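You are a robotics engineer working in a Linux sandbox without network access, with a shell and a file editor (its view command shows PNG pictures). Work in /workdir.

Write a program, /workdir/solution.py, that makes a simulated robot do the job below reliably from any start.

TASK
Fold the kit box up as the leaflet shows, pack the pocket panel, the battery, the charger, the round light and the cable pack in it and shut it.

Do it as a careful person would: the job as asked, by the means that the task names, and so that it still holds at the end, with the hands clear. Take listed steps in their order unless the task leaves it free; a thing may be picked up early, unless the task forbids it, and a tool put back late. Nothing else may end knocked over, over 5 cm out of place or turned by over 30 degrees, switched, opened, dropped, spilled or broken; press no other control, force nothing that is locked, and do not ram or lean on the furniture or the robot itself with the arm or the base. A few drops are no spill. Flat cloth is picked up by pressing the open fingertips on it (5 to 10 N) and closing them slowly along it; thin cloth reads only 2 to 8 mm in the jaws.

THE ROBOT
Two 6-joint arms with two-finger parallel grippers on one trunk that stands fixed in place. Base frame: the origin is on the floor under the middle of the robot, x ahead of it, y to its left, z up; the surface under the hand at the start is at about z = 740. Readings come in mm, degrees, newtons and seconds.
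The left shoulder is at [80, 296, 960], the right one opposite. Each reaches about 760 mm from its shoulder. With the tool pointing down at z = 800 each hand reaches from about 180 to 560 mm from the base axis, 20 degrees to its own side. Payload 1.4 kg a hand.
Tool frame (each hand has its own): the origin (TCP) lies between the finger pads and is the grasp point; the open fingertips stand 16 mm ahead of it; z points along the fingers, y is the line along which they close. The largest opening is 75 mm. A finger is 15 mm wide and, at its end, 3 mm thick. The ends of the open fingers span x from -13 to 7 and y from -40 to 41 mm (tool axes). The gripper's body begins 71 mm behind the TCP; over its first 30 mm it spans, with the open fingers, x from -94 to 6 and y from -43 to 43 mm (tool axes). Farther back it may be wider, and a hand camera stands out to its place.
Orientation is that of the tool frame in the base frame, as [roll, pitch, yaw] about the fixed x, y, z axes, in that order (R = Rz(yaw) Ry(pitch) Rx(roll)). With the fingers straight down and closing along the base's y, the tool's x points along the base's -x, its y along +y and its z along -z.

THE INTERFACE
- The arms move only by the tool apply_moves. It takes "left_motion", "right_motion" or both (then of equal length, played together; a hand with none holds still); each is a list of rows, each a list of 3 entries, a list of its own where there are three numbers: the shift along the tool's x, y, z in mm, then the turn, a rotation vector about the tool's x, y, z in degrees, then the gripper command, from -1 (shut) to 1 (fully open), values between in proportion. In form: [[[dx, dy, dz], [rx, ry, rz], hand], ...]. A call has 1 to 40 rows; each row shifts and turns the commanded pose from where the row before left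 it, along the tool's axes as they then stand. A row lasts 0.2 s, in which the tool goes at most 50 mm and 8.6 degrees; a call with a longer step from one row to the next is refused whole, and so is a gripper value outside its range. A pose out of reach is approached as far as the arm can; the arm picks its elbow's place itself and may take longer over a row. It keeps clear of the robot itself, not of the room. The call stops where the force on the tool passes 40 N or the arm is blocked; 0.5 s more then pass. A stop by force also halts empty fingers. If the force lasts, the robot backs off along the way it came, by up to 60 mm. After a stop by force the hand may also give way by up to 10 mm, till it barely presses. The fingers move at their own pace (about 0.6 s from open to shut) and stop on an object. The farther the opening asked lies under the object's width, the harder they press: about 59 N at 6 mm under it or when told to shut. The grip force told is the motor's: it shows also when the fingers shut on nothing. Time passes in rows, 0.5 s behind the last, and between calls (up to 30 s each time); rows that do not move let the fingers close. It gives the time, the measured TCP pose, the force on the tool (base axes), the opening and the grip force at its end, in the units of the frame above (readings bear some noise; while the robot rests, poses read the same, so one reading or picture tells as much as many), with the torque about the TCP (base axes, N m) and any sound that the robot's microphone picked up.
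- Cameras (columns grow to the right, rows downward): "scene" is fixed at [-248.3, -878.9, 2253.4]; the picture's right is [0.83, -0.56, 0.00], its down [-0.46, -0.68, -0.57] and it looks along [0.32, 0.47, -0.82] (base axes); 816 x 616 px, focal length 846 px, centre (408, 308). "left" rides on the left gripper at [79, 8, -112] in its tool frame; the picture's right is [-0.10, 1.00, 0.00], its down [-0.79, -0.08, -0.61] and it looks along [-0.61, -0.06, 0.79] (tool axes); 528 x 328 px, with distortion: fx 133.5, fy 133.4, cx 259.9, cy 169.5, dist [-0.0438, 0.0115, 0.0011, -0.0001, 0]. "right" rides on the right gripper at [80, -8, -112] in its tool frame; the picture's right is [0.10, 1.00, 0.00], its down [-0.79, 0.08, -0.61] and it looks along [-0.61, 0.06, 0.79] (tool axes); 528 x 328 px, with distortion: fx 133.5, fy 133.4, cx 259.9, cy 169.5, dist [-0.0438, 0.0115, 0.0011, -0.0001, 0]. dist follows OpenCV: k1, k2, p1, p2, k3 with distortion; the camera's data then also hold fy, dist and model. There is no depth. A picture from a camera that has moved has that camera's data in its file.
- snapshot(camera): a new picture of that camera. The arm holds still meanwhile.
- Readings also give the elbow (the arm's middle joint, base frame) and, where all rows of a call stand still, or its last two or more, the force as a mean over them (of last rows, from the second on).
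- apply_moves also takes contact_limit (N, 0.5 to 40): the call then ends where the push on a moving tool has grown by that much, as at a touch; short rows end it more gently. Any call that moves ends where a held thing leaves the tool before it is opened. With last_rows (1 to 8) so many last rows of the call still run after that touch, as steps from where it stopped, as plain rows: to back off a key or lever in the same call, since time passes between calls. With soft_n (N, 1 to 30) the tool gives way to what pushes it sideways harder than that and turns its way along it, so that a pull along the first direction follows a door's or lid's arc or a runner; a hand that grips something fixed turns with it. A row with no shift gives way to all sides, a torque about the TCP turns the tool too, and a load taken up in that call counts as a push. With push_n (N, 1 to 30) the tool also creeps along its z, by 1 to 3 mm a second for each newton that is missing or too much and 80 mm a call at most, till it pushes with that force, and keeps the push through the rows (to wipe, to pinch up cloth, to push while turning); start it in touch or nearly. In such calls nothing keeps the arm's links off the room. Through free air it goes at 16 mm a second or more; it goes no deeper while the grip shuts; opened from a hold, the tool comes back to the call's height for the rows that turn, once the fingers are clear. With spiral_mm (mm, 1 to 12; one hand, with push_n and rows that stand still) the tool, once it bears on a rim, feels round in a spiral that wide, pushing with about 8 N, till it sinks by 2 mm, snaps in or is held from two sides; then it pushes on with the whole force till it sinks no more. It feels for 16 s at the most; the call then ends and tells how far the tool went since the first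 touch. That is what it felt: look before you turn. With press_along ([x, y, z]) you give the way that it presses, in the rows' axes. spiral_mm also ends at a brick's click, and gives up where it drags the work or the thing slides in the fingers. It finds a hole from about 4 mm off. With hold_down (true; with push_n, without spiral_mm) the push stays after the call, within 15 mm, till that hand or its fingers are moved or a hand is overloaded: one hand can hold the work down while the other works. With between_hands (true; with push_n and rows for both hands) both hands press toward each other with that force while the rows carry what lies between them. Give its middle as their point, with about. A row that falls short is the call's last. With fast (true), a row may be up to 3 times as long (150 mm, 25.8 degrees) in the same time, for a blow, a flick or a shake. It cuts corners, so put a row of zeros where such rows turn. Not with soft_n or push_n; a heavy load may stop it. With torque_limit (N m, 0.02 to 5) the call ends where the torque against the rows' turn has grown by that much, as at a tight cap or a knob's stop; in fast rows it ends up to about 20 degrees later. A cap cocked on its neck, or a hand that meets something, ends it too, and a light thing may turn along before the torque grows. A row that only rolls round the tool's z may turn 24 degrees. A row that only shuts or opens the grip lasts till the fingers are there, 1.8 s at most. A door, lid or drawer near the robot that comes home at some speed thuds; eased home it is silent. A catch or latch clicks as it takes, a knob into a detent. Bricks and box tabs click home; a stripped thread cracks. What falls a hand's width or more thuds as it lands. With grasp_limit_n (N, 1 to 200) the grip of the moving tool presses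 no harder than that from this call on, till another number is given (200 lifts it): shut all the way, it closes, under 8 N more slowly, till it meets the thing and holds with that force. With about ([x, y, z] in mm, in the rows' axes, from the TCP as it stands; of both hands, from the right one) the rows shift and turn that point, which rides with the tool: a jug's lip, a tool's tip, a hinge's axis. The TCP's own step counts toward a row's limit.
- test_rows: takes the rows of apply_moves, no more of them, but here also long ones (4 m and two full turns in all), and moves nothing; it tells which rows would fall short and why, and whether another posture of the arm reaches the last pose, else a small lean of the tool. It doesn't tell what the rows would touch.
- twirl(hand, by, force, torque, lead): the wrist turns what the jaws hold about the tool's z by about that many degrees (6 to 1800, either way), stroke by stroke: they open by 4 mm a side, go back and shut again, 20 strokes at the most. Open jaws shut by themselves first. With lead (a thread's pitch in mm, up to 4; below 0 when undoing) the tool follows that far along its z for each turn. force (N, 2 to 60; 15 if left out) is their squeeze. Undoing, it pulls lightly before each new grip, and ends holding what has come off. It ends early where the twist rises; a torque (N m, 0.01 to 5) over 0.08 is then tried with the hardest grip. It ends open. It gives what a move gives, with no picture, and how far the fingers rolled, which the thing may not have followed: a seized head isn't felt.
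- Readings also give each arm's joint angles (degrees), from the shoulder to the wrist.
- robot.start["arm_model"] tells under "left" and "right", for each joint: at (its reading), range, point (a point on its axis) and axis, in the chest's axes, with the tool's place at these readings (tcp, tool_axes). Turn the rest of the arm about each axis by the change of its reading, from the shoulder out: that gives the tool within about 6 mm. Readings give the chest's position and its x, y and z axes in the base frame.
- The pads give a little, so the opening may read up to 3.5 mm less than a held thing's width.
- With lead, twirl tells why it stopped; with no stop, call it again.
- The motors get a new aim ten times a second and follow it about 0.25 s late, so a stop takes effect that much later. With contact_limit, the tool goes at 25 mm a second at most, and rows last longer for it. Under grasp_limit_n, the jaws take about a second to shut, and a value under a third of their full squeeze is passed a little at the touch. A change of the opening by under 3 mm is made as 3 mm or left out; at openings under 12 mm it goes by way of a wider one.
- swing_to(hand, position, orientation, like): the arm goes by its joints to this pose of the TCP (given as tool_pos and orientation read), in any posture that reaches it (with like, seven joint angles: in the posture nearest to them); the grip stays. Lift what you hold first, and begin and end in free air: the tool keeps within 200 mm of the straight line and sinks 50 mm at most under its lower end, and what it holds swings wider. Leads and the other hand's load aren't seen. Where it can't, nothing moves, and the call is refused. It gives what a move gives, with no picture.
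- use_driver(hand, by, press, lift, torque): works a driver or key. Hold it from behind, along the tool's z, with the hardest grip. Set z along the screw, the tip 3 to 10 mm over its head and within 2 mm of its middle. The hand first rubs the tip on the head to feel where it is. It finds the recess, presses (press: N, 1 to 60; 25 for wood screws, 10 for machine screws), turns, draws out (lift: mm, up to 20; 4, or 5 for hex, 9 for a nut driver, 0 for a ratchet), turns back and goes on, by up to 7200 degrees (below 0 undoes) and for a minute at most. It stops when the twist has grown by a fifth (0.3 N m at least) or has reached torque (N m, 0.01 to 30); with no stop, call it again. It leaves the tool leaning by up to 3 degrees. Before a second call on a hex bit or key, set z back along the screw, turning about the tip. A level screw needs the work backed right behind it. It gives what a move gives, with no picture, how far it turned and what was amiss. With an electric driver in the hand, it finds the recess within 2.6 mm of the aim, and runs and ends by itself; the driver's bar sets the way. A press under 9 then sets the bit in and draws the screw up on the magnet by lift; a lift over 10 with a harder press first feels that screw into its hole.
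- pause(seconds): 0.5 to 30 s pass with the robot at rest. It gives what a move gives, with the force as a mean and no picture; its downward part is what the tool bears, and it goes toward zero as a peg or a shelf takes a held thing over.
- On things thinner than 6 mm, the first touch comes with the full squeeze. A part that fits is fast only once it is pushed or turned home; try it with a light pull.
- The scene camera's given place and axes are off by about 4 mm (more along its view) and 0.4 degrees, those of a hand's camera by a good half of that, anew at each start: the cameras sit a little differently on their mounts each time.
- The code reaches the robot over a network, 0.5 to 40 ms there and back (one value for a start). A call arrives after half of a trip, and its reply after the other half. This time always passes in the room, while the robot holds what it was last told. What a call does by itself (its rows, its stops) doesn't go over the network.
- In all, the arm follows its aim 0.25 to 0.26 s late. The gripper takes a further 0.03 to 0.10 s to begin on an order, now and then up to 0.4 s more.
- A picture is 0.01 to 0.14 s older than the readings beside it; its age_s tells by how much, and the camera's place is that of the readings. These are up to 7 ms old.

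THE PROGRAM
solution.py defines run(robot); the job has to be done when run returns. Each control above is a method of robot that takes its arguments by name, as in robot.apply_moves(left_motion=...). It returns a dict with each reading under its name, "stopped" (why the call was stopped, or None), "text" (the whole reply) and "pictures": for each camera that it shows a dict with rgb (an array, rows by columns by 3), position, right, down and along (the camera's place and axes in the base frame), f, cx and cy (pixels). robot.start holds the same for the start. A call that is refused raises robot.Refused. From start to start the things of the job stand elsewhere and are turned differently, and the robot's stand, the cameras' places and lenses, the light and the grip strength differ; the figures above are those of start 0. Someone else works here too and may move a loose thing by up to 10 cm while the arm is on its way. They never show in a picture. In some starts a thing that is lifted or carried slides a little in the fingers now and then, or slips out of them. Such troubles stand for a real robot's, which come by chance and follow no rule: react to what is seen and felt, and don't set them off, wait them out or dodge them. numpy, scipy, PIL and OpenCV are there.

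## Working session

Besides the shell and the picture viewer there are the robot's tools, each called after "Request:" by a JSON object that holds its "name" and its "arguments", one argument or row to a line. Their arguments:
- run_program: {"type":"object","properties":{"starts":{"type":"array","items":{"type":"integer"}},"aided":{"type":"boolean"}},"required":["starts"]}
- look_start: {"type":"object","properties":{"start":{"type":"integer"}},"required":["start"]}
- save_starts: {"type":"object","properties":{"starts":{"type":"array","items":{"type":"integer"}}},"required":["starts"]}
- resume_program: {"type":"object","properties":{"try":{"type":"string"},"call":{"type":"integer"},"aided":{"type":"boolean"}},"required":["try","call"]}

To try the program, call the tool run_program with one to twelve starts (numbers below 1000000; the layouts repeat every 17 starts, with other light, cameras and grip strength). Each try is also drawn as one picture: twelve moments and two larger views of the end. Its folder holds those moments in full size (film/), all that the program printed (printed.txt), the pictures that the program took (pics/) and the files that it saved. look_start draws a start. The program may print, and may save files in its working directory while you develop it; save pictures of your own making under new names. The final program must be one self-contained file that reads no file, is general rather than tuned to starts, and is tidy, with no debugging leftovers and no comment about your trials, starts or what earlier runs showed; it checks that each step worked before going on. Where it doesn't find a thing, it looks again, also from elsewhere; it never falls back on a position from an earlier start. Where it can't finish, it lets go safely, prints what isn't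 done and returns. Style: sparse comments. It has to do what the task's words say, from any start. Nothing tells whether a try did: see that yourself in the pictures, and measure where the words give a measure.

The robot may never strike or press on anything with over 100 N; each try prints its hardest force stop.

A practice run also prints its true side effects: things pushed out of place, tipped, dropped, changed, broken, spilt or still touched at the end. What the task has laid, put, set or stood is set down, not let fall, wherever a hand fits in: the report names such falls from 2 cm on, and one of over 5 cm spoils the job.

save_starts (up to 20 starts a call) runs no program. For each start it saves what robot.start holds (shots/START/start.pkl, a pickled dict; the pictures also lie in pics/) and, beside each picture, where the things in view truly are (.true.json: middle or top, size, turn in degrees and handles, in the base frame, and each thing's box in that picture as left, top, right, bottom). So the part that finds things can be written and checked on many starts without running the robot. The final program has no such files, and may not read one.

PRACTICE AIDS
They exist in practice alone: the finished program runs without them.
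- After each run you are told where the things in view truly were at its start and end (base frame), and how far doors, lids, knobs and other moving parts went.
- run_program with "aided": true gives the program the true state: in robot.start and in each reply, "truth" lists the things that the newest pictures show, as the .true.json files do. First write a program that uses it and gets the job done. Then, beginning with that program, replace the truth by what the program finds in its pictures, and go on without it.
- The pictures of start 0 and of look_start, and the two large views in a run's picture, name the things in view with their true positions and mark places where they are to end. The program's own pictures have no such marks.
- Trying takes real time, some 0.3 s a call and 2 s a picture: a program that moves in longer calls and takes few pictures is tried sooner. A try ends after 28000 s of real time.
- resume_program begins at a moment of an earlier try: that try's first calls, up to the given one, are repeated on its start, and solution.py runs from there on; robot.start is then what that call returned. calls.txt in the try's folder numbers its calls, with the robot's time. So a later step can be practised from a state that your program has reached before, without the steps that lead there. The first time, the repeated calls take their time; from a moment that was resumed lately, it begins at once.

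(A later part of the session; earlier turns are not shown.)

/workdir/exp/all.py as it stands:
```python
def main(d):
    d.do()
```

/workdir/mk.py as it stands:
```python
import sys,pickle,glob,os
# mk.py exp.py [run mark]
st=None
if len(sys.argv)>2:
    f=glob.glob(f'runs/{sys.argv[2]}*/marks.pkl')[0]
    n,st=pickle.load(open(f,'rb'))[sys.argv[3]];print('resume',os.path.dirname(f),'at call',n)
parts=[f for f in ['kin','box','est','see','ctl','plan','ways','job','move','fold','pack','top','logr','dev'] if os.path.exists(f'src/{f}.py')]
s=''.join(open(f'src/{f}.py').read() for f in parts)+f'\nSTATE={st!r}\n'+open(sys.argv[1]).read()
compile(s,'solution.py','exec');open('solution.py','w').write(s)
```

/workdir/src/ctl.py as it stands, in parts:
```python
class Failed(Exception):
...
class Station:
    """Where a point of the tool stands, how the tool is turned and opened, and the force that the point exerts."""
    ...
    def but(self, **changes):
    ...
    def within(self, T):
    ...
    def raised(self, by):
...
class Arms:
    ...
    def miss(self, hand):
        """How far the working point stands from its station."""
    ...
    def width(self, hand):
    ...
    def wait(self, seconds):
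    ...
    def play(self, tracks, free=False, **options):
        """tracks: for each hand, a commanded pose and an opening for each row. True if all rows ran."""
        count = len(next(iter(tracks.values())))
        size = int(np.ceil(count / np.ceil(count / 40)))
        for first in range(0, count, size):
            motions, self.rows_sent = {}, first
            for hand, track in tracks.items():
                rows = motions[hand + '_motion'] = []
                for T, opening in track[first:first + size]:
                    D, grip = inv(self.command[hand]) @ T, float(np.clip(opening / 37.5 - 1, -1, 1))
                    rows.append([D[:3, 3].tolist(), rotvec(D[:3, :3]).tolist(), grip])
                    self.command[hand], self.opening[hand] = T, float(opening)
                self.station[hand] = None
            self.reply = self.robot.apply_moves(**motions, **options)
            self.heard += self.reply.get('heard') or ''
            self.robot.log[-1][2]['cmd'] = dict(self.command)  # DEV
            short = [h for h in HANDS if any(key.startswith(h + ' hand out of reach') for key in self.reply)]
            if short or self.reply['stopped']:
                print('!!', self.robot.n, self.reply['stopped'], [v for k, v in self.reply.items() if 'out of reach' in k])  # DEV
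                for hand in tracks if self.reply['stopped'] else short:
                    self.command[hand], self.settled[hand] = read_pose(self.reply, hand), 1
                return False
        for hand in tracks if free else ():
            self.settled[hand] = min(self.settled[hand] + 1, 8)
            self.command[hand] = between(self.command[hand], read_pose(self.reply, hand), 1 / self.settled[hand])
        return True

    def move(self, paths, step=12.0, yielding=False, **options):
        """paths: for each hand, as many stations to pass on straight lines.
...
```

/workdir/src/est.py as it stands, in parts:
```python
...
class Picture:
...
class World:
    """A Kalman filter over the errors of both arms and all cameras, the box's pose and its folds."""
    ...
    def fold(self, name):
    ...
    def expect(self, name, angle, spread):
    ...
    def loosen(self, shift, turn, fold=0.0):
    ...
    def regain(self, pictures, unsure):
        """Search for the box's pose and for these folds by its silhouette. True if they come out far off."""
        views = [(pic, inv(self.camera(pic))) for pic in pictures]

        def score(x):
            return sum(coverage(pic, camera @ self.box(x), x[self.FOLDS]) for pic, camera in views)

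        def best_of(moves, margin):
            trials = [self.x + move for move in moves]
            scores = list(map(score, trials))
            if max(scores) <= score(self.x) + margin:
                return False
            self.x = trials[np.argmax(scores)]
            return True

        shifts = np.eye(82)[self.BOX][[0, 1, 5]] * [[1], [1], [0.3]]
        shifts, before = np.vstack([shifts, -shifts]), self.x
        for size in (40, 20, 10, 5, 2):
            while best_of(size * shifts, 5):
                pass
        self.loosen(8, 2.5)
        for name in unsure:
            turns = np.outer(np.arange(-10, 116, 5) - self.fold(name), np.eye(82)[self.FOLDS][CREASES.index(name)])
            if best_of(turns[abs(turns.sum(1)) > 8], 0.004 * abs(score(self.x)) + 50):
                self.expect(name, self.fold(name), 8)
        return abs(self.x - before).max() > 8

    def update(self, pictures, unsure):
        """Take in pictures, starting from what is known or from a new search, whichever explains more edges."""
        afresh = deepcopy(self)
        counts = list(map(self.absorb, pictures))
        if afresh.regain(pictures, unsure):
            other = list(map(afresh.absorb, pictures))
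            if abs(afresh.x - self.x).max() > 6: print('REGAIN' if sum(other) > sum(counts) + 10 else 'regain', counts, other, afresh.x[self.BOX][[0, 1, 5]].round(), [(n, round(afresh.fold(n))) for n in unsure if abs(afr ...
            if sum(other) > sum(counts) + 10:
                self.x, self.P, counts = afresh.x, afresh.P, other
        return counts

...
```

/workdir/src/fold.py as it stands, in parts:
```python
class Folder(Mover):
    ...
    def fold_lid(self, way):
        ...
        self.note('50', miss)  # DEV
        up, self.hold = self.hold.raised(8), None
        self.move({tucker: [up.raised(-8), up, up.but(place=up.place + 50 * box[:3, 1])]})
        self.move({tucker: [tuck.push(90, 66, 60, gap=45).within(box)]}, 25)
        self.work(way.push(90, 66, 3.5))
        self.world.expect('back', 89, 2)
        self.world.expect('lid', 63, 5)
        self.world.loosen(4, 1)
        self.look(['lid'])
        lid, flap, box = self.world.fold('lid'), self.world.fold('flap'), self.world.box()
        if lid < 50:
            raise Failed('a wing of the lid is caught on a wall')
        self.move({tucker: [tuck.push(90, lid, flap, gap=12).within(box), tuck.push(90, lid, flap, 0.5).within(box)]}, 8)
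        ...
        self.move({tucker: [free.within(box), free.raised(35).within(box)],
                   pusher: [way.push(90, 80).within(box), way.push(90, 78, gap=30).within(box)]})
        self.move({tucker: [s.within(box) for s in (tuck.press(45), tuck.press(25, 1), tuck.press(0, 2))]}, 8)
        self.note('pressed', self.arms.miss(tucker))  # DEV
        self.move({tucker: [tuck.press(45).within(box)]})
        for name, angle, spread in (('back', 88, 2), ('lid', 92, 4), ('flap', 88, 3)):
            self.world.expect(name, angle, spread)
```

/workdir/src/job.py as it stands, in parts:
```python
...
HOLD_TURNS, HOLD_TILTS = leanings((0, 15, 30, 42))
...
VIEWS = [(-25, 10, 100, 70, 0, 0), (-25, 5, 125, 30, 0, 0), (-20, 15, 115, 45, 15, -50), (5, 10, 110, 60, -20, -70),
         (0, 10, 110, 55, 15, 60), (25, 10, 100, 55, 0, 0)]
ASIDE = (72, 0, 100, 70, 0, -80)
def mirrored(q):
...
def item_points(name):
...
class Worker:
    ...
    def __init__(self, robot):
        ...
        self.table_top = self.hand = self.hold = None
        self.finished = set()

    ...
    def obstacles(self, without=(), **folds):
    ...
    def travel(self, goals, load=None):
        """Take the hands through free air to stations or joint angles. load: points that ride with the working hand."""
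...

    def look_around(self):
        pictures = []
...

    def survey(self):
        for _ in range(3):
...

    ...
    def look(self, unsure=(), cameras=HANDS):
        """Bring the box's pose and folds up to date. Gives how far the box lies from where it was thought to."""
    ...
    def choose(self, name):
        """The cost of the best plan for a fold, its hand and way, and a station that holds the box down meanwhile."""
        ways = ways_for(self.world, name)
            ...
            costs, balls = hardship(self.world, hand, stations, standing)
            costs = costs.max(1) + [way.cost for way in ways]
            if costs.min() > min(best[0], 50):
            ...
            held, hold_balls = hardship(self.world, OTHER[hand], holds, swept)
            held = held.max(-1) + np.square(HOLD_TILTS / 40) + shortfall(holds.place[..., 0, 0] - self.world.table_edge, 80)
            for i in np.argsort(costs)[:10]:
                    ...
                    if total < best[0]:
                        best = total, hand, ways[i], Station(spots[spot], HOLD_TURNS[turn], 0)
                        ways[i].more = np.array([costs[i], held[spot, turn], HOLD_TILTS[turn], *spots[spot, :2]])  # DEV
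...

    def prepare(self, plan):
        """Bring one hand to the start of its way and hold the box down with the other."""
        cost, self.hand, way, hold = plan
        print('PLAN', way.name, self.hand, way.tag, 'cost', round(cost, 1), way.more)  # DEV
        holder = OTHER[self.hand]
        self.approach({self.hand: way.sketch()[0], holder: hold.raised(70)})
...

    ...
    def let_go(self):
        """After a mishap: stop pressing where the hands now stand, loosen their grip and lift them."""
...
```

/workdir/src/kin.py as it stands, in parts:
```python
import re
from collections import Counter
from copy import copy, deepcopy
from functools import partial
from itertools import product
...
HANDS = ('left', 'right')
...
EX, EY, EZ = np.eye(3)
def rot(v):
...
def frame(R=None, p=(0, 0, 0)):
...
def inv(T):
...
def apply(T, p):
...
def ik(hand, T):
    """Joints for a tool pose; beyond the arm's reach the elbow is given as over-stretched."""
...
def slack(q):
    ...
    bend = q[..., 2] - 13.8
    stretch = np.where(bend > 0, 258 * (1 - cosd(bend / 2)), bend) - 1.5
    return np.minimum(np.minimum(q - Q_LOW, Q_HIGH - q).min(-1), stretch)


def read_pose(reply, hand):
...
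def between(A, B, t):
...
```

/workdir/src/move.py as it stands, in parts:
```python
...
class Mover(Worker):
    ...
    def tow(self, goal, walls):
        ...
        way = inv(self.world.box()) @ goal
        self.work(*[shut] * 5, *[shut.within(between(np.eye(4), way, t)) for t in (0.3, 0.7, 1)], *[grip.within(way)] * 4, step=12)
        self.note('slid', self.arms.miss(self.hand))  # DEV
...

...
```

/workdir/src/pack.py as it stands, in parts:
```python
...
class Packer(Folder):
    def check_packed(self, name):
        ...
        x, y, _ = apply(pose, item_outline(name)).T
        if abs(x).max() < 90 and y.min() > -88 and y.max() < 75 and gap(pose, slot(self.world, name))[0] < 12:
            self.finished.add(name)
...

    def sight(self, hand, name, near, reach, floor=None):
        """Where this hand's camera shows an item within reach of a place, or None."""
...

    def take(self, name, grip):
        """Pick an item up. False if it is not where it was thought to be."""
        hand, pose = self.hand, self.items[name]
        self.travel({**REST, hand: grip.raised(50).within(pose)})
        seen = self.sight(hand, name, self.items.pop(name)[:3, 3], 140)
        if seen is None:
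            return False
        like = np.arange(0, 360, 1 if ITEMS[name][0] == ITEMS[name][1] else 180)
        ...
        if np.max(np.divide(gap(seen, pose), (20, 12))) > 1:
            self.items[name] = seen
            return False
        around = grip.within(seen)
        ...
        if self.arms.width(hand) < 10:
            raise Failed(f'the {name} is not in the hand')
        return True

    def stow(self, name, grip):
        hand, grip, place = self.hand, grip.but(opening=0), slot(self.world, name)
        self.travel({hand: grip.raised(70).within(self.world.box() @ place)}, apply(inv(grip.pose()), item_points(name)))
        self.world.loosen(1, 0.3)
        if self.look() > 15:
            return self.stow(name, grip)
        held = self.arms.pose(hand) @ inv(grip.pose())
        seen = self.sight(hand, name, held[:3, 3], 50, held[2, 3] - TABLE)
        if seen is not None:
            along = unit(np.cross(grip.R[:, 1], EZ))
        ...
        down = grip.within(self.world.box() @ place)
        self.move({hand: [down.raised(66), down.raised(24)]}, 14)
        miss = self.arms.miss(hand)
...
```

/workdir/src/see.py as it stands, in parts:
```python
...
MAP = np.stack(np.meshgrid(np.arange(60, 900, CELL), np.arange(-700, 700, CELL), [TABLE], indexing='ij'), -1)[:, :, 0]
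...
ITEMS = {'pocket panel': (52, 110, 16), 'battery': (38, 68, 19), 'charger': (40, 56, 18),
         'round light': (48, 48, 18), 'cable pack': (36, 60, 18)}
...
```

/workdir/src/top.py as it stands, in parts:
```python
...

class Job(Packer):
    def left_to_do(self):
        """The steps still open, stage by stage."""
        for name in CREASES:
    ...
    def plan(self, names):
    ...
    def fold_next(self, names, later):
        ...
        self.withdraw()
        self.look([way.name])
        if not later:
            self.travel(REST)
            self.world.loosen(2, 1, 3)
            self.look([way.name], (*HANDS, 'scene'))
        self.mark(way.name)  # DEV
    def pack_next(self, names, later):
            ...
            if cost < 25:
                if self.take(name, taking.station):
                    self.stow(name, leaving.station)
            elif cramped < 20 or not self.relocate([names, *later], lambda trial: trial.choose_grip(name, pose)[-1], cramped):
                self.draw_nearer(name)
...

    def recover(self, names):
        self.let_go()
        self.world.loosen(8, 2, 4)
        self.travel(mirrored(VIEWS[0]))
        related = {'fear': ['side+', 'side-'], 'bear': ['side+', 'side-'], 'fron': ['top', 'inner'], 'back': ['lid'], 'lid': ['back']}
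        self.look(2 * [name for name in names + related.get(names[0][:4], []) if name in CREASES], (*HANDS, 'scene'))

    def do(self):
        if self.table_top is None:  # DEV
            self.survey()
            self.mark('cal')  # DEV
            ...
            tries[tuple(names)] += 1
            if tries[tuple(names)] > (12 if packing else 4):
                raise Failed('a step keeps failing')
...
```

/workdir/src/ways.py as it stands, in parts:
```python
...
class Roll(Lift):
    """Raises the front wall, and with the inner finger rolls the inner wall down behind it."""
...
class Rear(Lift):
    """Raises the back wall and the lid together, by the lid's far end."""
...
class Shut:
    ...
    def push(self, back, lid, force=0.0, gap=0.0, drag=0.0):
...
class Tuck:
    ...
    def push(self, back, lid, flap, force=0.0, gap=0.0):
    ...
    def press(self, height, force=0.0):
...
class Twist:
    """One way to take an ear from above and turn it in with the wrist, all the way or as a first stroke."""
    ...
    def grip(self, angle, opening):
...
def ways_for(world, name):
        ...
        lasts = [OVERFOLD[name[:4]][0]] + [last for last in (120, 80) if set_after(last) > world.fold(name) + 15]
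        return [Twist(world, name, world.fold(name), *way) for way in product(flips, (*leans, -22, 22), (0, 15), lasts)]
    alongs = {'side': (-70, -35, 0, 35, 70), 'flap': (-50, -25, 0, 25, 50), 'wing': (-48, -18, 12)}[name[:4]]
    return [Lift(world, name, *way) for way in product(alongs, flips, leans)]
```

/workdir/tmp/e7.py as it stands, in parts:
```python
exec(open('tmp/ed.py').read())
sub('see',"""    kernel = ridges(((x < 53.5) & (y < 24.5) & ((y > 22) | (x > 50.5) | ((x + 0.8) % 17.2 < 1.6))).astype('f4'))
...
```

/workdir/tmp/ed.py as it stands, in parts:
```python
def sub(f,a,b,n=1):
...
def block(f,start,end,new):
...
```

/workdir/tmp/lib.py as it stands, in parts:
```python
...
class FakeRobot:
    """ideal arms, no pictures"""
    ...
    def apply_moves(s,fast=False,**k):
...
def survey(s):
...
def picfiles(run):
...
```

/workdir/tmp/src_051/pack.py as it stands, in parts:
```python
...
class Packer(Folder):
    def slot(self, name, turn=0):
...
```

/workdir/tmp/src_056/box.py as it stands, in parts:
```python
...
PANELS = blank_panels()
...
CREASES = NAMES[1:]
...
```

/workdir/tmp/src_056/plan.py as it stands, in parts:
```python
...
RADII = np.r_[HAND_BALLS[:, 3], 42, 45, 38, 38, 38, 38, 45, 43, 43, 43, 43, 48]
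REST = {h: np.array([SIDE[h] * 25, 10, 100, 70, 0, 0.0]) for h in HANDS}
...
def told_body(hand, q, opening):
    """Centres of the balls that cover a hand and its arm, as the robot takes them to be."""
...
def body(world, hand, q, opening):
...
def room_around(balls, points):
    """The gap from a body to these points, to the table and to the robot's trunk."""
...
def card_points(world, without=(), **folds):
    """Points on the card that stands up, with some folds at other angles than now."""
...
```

```bash
cd /workdir && cat >> tmp/lib.py <<'E'
TN={'front':'front wall','top':'wall top','inner':'inner wall','back':'back wall','lid':'lid','flap':'lid flap','side+':'left side','side-':'right side','fear+':'left front ear','fear-':'right front ear','bear+':'left back ear','bear-':'right back ear','wing+':'left lid wing','wing-':'right lid wing'}
def trueworld(log,i):
    T={}
    for l in log[:i+1]:
        for t in l[2].get('truth',[]): T[t['name']]=t
    w=World();b=T['kit box'];w.x[World.BOX]=*b['centre'][:2],0,0,0,b['yaw']+180
    for n in CREASES: w.expect(n,T['kit box '+TN[n]]['now'],1)
    return w,T
def rowposes(log,i,h):
    rows=log[i][1].get(h+'_motion',[]);j=max(k for k in range(i) if 'left_tool_pos' in log[k][2]);T=read_pose(log[j][2],h);out=[T]
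    for d,r,g in rows: T=T@frame(rot(r),d);out.append(T)
    return np.array(out)
def state(run,mark):
    import zlib,base64
    d=pickle.loads(zlib.decompress(base64.b64decode(pickle.load(open(f'/workdir/runs/{run}/marks.pkl','rb'))[mark][1])))
    j=Job(FakeRobot(3));j.world.x,j.world.P,j.arms.command,j.arms.opening=d[:4];vars(j).update(d[7]);j.world.table_edge=MAP[j.table_top][:,0].min();j.note=lambda *a,**k:0
    return j
def picture(run,i):
    log=pickle.load(open(f'/workdir/runs/{run}/log.pkl','rb'));cam=log[i][1]['camera'];data=dict(log[i][2]['pictures'][cam]);data['rgb']=cv2.imread(picfiles(run)[i])[...,::-1]
    q=None
    if cam in HANDS:
        j=max(k for k in range(i) if 'left_tool_pos' in log[k][2]);q=ik(cam,read_pose(log[j][2],cam))
    return Picture(cam,data,q)
E
cat > tmp/s6.py <<'E'
exec(open('tmp/lib.py').read())
run,i=sys.argv[1],int(sys.argv[2])
log=pickle.load(open(f'runs/{run}/log.pkl','rb'))
for k in (i-1,i):
    w,T=trueworld(log,k);print(k,log[k][0],w.x[World.BOX],{n:round(w.fold(n)) for n in ('back','lid','flap','wing+','wing-')})
w,T=trueworld(log,i-1);P=card_points(w)
for h in HANDS:
    Ts=rowposes(log,i,h);b=told_body(h,ik(h,Ts),0*Ts[:,0,0]+40);D=cKDTree(P).query(b)[0]-RADII
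    print(h,D.min(1).round(),D.argmin(1));print(Ts[::2,:3,3].round().tolist())
E
python3 tmp/s6.py 058_start63 321
```

```text
320 snapshot [383.  87.   0.   0.   0.   5.] {'back': 26, 'lid': 5, 'flap': 65, 'wing+': 94, 'wing-': 88}
321 apply_moves [378. 135.   0.   0.   0.   2.] {'back': 26, 'lid': 4, 'flap': 65, 'wing+': 94, 'wing-': 88}
left [63. 59. 53. 46. 43. 43. 47. 52. 58. 62. 64.] [13 13 13 13 13 13 13 13 13 13 13]
[[382.0, 115.0, 836.0], [378.0, 126.0, 841.0], [367.0, 144.0, 851.0], [355.0, 160.0, 862.0], [346.0, 173.0, 875.0], [343.0, 178.0, 881.0]]
right [194. 183. 161. 126.  86.  44.   7. -14. -14. -17. -15.] [14 14 13 13 13 13 14 15 19 19 19]
[[307.0, -414.0, 951.0], [338.0, -385.0, 925.0], [386.0, -313.0, 876.0], [407.0, -226.0, 834.0], [390.0, -141.0, 803.0], [368.0, -108.0, 793.0]]
```

```bash
cd /workdir && for r in 058_start63 058_start56 058_start58 056_start60 056_start66; do echo $r $(sed -n '/s 100 /,/s 50 /p' runs/$r/out.txt | grep -oE "^[0-9]+s [a-z0-9]+|BW=[0-9]+| l=[0-9]+|back=[0-9]+~[0-9]" | tr '\n' ' ' | sed -E 's/([0-9]+s [a-z]+ )+([0-9]+s)/\2/g'); done
```

```text
058_start63 550s 100 BW=91 563s look BW=39 back=38~1 l=7 583s look back=38~1 608s look back=39~1 634s look back=38~1 660s look back=39~0 684s look back=39~0 692s sight BW=26 747s look back=39~0 760s look l=4 back=39~0 768s look BW=30 back=34~2 776s look BW=32 back=34~1 784s 50 BW=91 l=46
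058_start56 701s 100 BW=91 714s look BW=40 back=39~3 l=8 734s look back=39~3 765s look back=39~1 803s look back=39~1 825s look back=39~1 848s look back=39~1 861s look back=39~1 869s 50 BW=91 l=47
058_start58 552s 100 BW=86 565s look BW=38 l=12 back=38~1 577s touch BW=36 598s look back=38~1 627s look back=36~1 652s look back=36~1 677s look back=36~0 701s look back=36~0 714s look back=36~0 722s 50 BW=91 l=46
056_start60 617s 100 BW=91 l=20 631s look BW=40 back=37~1 l=7 664s look back=37~1 692s look back=38~0 716s look back=38~0 739s look back=38~0 779s look back=38~0 792s look back=38~0 800s 50 BW=91 l=46
056_start66 554s 100 BW=91 l=19 568s look BW=40 l=6 back=38~1 587s look back=38~1 612s look back=39~1 637s look back=39~1 660s look back=39~0 683s look back=39~0 695s look back=39~0 703s 50 BW=91 l=46
```

```bash
cd /workdir && sed -n '/^660s/,/^760s/p' runs/058_start63/out.txt | sed -E 's/\| est \[[^]]*\].*//; s/ +/ /g' | cut -c1-150; grep -n "692s" runs/058_start63/out.txt | cut -c1-200
```

```text
660s look [101, 13] #267 b383,87,5 
charg 0.94 660s sight [433. 127. 812.4 4. ] true [436.0, 126.0, 823.0] 5.0 #268 b383,87,5 F [-2.2 2.5 -0.7] w39
slid -1.7
664s laid [ 0.7 -0.5 0.8] [-0.1 -1.1 -0. ] #270 b383,87,5 F [-1. 0.1 1.7] w39
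charg 0.98 668s sight [432. 125. 743. 4.] true [435.0, 126.0, 752.0] 5.0 #272 b383,87,5 F [-0.5 0.2 -0.9] w75
MARK charger 272
GRIP round light left 0.0 48 0
round 0.43 672s sight [306. 509. 740. 173.] true [311.0, 508.0, 749.0] 156.0 #274 b383,87,5 F [1.2 0.6 0. ] w75
675s around [ 1.1 0.7 -1.3] #275 b383,87,5 F [-0.2 -0.4 0.4] w75
678s lifted [ 0. -0.2 -1.7] #276 b383,87,5 F [-0. -0.5 -2. ] w46
684s look [103, 12] #279 b383,87,5 
round 0.23 684s sight [325. 116. 812.1 170. ] true [327.0, 120.0, 822.0] 149.0 #280 b383,87,5 F [ 3.5 -2.6 -0.7] w46
slid 3.7
688s laid [ 0.5 -1.1 2. ] [ 0.6 -0.2 0.1] #282 b383,87,5 F [ 1.1 -0.8 5.2] w46
692s sight None true [324.0, 121.0, 752.0] 149.0 #284 b383,87,5 F [ 0.5 -0.2 -1.2] w75
MARK round light 284
route right False 31 -3 [ 341. -169. 871.]
route cost 19.0
route right False 31 -12 [ 373. -266. 876.]
route cost 52.1
route right False 0 -12 [ 374. -266. 876.]
route cost 49.5
round 0.59 MARK round light 304
GRIP cable pack left 132.3 36 24
DRAG left 5.0 [-80. 0. 0.]
cable 0.93 724s sight [663. 452. 740. 139.] true [667.0, 451.0, 749.0] -42.0 #306 b383,87,5 BW=26 rlw=88 F [ 7.2 0.9 -1.1] w0
726s touch [-0.2 -1.9 1.3] #307 b383,87,5 F [ 2.4 -0. 6. ] w0
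MARK cable pack 308
GRIP cable pack left 2.7 36 -24
cable 0.92 734s sight [585. 452. 740. 139.] true [589.0, 451.0, 749.0] -42.0 #310 b383,87,5 F [-3.3 -0.2 -0.9] w75
736s around [4.1 0.1 2.3] #311 b383,87,5 F [-2.7 -0.2 0.4] w75
740s lifted [-0.6 -0.3 -1.7] #312 b383,87,5 F [ 0.1 -0.5 -1.6] w35
747s look [169, 0] #315 b383,87,5 
cable 0.86 747s sight [381. 127. 814.2 5. ] true [383.0, 123.0, 821.0] -175.0 #316 b383,87,5 F [ 2.5 -1.1 -0.8] w35
slid -7.0
752s laid [1. 1.1 0.1] [0.1 1.8 1.3] #318 b383,87,5 F [-0.8 1.3 4.7] w35
cable 0.92 755s sight [382. 108. 743. 4.] true [383.0, 115.0, 752.0] -175.0 #320 b383,87,5 F [ 0.7 -0.3 -0.7] w75
MARK cable pack 320
PLAN lid right -30 flip -1 lean 0 cost 0.6 [ 0. 0.6 30. -30. 89. ]
REGAIN [0, 0] [190, 0] [377. 136. 2.] []
760s look [190, 0] #323 b378,135,2 l=4 
205:692s sight None true [324.0, 121.0, 752.0] 149.0 #284 b383,87,5  F [ 0.5 -0.2 -1.2] w75
```

```bash
cd /workdir && cp -r src tmp/src_058 && cat tmp/ed.py && cat > tmp/e1.py <<'E'
exec(open('tmp/ed.py').read())
sub('kin',"from collections import Counter\n","from collections import Counter\nfrom contextlib import suppress\n")
sub('kin',"""    \"\"\"The margin in degrees to the nearest limit of a joint or of the reach.\"\"\"""","""    \"\"\"The margin in degrees to the nearest limit of a joint, or to a stretch at which force readings run wild.\"\"\"""")
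sub('kin',"bend) - 1.5","bend) - 5.5")
sub('ctl',"""            motions, self.rows_sent = {}, first
""","""            motions, self.rows_sent, before = {}, first, dict(self.command)
""")
sub('ctl',"""            self.reply = self.robot.apply_moves(**motions, **options)
""","""            try:
                self.reply = self.robot.apply_moves(**motions, **options)
            except self.robot.Refused as refusal:
                self.command = before
                print('!! refused', refusal)  # DEV
                raise Failed('a move was refused') from refusal
""")
sub('ways',"""        return [Twist(world, name, world.fold(name), *way) for way in product(flips, (*leans, -22, 22), (0, 15), lasts)]
""","""        clear_of_wall = (1, 0), (1, -12), (1, -22), (-1, 0), (-1, -12), (-1, 12), (-1, 22)
        return [Twist(world, name, world.fold(name), *grip, *way) for grip, *way in product(clear_of_wall, (0, 15), lasts)]
""")
sub('job',"np.square(HOLD_TILTS / 40) +","(HOLD_TILTS / 30) ** 4 +")
sub('job',"self.finished = set()","self.finished, self.tried = set(), Counter()")
sub('job',"costs = costs.max(1) + [way.cost for way in ways]","costs = costs.max(1) + [way.cost + 1.5 * self.tried[name, hand, i] for i, way in enumerate(ways)]")
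sub('job',"best = total, hand, ways[i], Station(spots[spot], HOLD_TURNS[turn], 0)","best = total, hand, i, ways[i], Station(spots[spot], HOLD_TURNS[turn], 0)")
sub('job',"""The cost of the best plan for a fold, its hand and way, and a station that holds the box down meanwhile.""","""The best plan for a fold: its cost, hand, way's number and way, and a station that holds the box down meanwhile.""")
sub('job',"""        cost, self.hand, way, hold = plan
        print('PLAN', way.name, self.hand, way.tag, 'cost', round(cost, 1), way.more)  # DEV
""","""        _, self.hand, number, way, hold = plan
        print('PLAN', way.name, self.hand, way.tag, 'cost', round(plan[0], 1), way.more)  # DEV
        self.tried[way.name, self.hand, number] += 1
""")
block('job',"    def look_around(self):","    def survey(self):",'''    def take_view(self, view):
        """Bring the hands to a view, or to rest where it has no room for them."""
        points = self.obstacles()
        self.travel({hand: q if room_around(body(self.world, hand, q, 75), points) > 25 or not len(points) else REST[hand]
                     for hand, q in mirrored(view).items()})

    def look_around(self):
        pictures = []
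        for view in (*VIEWS, ASIDE):
            with suppress(Failed):
                self.take_view(view)
            pictures += map(self.arms.picture, ['scene'] if view == ASIDE else HANDS)
        return pictures[-1:] + pictures[:-1]

''')
sub('move',"""*[shut.within(between(np.eye(4), way, t)) for t in (0.3, 0.7, 1)], *[grip.within(way)] * 4, step=12)""",
"""*[shut.within(between(np.eye(4), way, t)) for t in (0.3, 0.7, 1, 1, 1, 1)],
                  *[grip.within(way)] * 4, step=12)""")
block('est',"        for name in unsure:\n            turns","        return abs(self.x - before)",'''        for names in unsure:
            axes = np.eye(82)[self.FOLDS][[CREASES.index(name) for name in names]]
            turns = np.array(list(product(range(-10, 116, (5, 12, 24)[len(names) - 1]), repeat=len(names)))) - axes @ self.x
            if best_of(turns[abs(turns).max(1) > 8] @ axes, 0.004 * abs(score(self.x)) + 50):
                while best_of(np.array(list(product((-4, 0, 4), repeat=len(names)))) @ axes, 5):
                    pass
                for name in names:
                    self.expect(name, self.fold(name), 8)
''')
sub('est',"and for these folds by its silhouette","and for these groups of folds by its silhouette")
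sub('est',"for n in unsure if abs(afresh","for n in CREASES if abs(afresh")
sub('fold',"self.look(['lid'])","self.look([['lid']])")
sub('fold',"""pusher: [way.push(90, 80).within(box), way.push(90, 78, gap=30).within(box)]})""","""pusher: [way.push(89, 81, 6).within(box), way.push(89, 82, 6).within(box)]})""")
sub('fold',"""        self.move({tucker: [tuck.press(45).within(box)]})
""","""        self.move({tucker: [tuck.press(45).within(box)], pusher: [way.push(89, 82, gap=30).within(box)]})
""")
block('top',"    def recover(self, names):","    def do(self):",'''    def recover(self, names):
        for _ in range(3):
            self.let_go()
            with suppress(Failed):
                self.take_view(VIEWS[0])
                break
        self.world.loosen(8, 2, 4)
        self.look(2 * [group for name in names for group in disturbed_by(name)], (*HANDS, 'scene'))

''')
sub('top',"""

class Job(Packer):""","""

def disturbed_by(name):
    \"\"\"The groups of folds that a step may leave at any angle.\"\"\"
    if 'ear' in name:
        return [[name], [PANELS[name][0]]]
    return [Roll.CHAIN if name == 'front' else Rear.CHAIN if name in (*Rear.CHAIN, *ITEMS) else [name]]


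class Job(Packer):""")
sub('top',"""        self.look([way.name])
        if not later:""","""        self.look(disturbed_by(way.name)[:way.name != 'front'])
        if not later:""")
sub('top',"self.look([way.name], (*HANDS, 'scene'))","self.look(disturbed_by(way.name), (*HANDS, 'scene'))")
sub('top',"(12 if packing else 4)","(14 if packing else 8)")
sub('top',"""                if self.take(name, taking.station):
                    self.stow(name, leaving.station)
""","""                self.pack(name, taking.station, leaving.station)
""")
block('pack',"    def take(self, name, grip):","        seen = self.sight(hand, name, self.items.pop",'''    def take(self, name, grip):
        """Pick an item up. Gives the station that it was taken at, or None if it is not where it was thought to be."""
        hand, pose = self.hand, self.items[name]
        self.travel({**REST, hand: grip.raised(50).within(pose)})
''')
sub('pack',"""        if seen is None:
            return False""","""        if seen is None:
            return None""")
sub('pack',"""            self.items[name] = seen
            return False""","""            self.items[name] = seen
            return None""")
sub('pack',"""is not in the hand')
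        return True
""","""is not in the hand')
        return shut

    def set_down(self, down):
        hand = self.hand
        self.move({hand: [down.raised(45), down.raised(24)]}, 14)
        down = down.but(place=down.place - np.clip(self.arms.miss(hand), -5, 5))
        self.move({hand: [down.raised(22), down.raised(4), down, down.but(force=-3 * EZ)]}, 6)
        self.note('laid', self.arms.miss(hand))  # DEV
        down = down.raised(max(self.arms.miss(hand)[2] - 1, 0)).but(opening=self.arms.width(hand) + 8)
        self.move({hand: [down] * 5 + [down.raised(20), down.raised(70), *[down.raised(70).but(opening=75)] * 2]}, grasp_limit_n=200)
""")
s=open('src/pack.py').read();i=s.index("        self.move({hand: [down.raised(66)")
open('src/pack.py','w').write(s[:i]+'''        self.move({hand: [down.raised(66)]})
        self.set_down(down)
        seen = self.sight(hand, name, down.place, 60)
        if seen is not None:
            self.items[name] = seen

    def pack(self, name, taking, leaving):
        """Take an item to its slot; if that fails while it is still held, put it back."""
        source = self.take(name, taking)
        try:
            if source:
                self.stow(name, leaving)
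        except Failed:
            self.arms.wait(1)
            if self.arms.width(self.hand) > 10 and self.arms.opening[self.hand] == 0:
                self.travel({self.hand: source.raised(45)}, apply(inv(taking.pose()), item_points(name)))
                self.set_down(source)
            raise
''')
sub('pack',"slot(self.world, name))[0] < 12","slot(self.world, name))[0] < 14")
sub('pack',"""        self.world.loosen(1, 0.3)
        if self.look() > 15:""","""        self.world.loosen(1, 0.3, 0.5)
        if self.look([['back']]) > 15:""")
E
python3 tmp/e1.py && cat > tmp/s7.py <<'E'
exec(open('tmp/lib.py').read())
for run,calls in (('058_start56',(333,334)),('058_start56',(336,337,338)),('058_start63',(346,347)),('058_start63',(349,350,351))):
    j=state(run,'cable pack' if '56' in run else 'lid');w=j.world
    for name, angle, spread in (('back', 88, 2), ('lid', 92, 4), ('flap', 88, 3)): w.expect(name,angle,spread)
    w.loosen(3,1,1)
    t=time.time();c=w.update([picture(run,i) for i in calls],[Rear.CHAIN]);print(run,c,[round(w.fold(n)) for n in ('back','lid','flap')],round(time.time()-t,1))
j=state('058_start51','bear-');w=j.world
for crease, angle in zip(Roll.CHAIN, (49, 48, 15)): w.expect(crease, angle, 15)
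w.loosen(8,2,4);t=time.time();c=w.update([picture('058_start51',i) for i in (168,169,170)],2*[Roll.CHAIN]);print(c,[round(w.fold(n)) for n in Roll.CHAIN],round(time.time()-t,1))
E
python3 tmp/s7.py
```

```text
def sub(f,a,b,n=1):
    f=f if '/' in f or '.' in f else f'src/{f}.py'
    s=open(f).read(); assert s.count(a)>=1,(f,a); assert n==0 or s.count(a)==1,('many',f,a); open(f,'w').write(s.replace(a,b))
def block(f,start,end,new):
    f=f if '/' in f or '.' in f else f'src/{f}.py'
    s=open(f).read(); i=s.index(start); j=s.index(end,i+1) if end else len(s); open(f,'w').write(s[:i]+new+s[j:])
REGAIN [77, 77] [87, 139] [378.  67.  -2.] [('back', 81), ('lid', 56)]
058_start56 [87, 139] [81, 56, 88] 4.6
REGAIN [115, 0, 96] [114, 0, 138] [377.  70.  -2.] [('back', 55), ('lid', 34)]
058_start56 [114, 0, 138] [55, 34, 88] 5.1
058_start63 [237, 272] [87, 89, 88] 3.4
058_start63 [228, 70, 264] [88, 93, 88] 3.7
regain [255, 223, 177] [242, 222, 177] [374.  -1. -30.] [('top', 64), ('inner', 30)]
[255, 223, 177] [19, 41, 54] 11.4
```

```bash
cd /workdir && cat > tmp/e2.py <<'E'
exec(open('tmp/ed.py').read())
sub('top',"[:way.name != 'front']","")
E
python3 tmp/e2.py && python3 mk.py exp/all.py
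```

```text
(no output)
```

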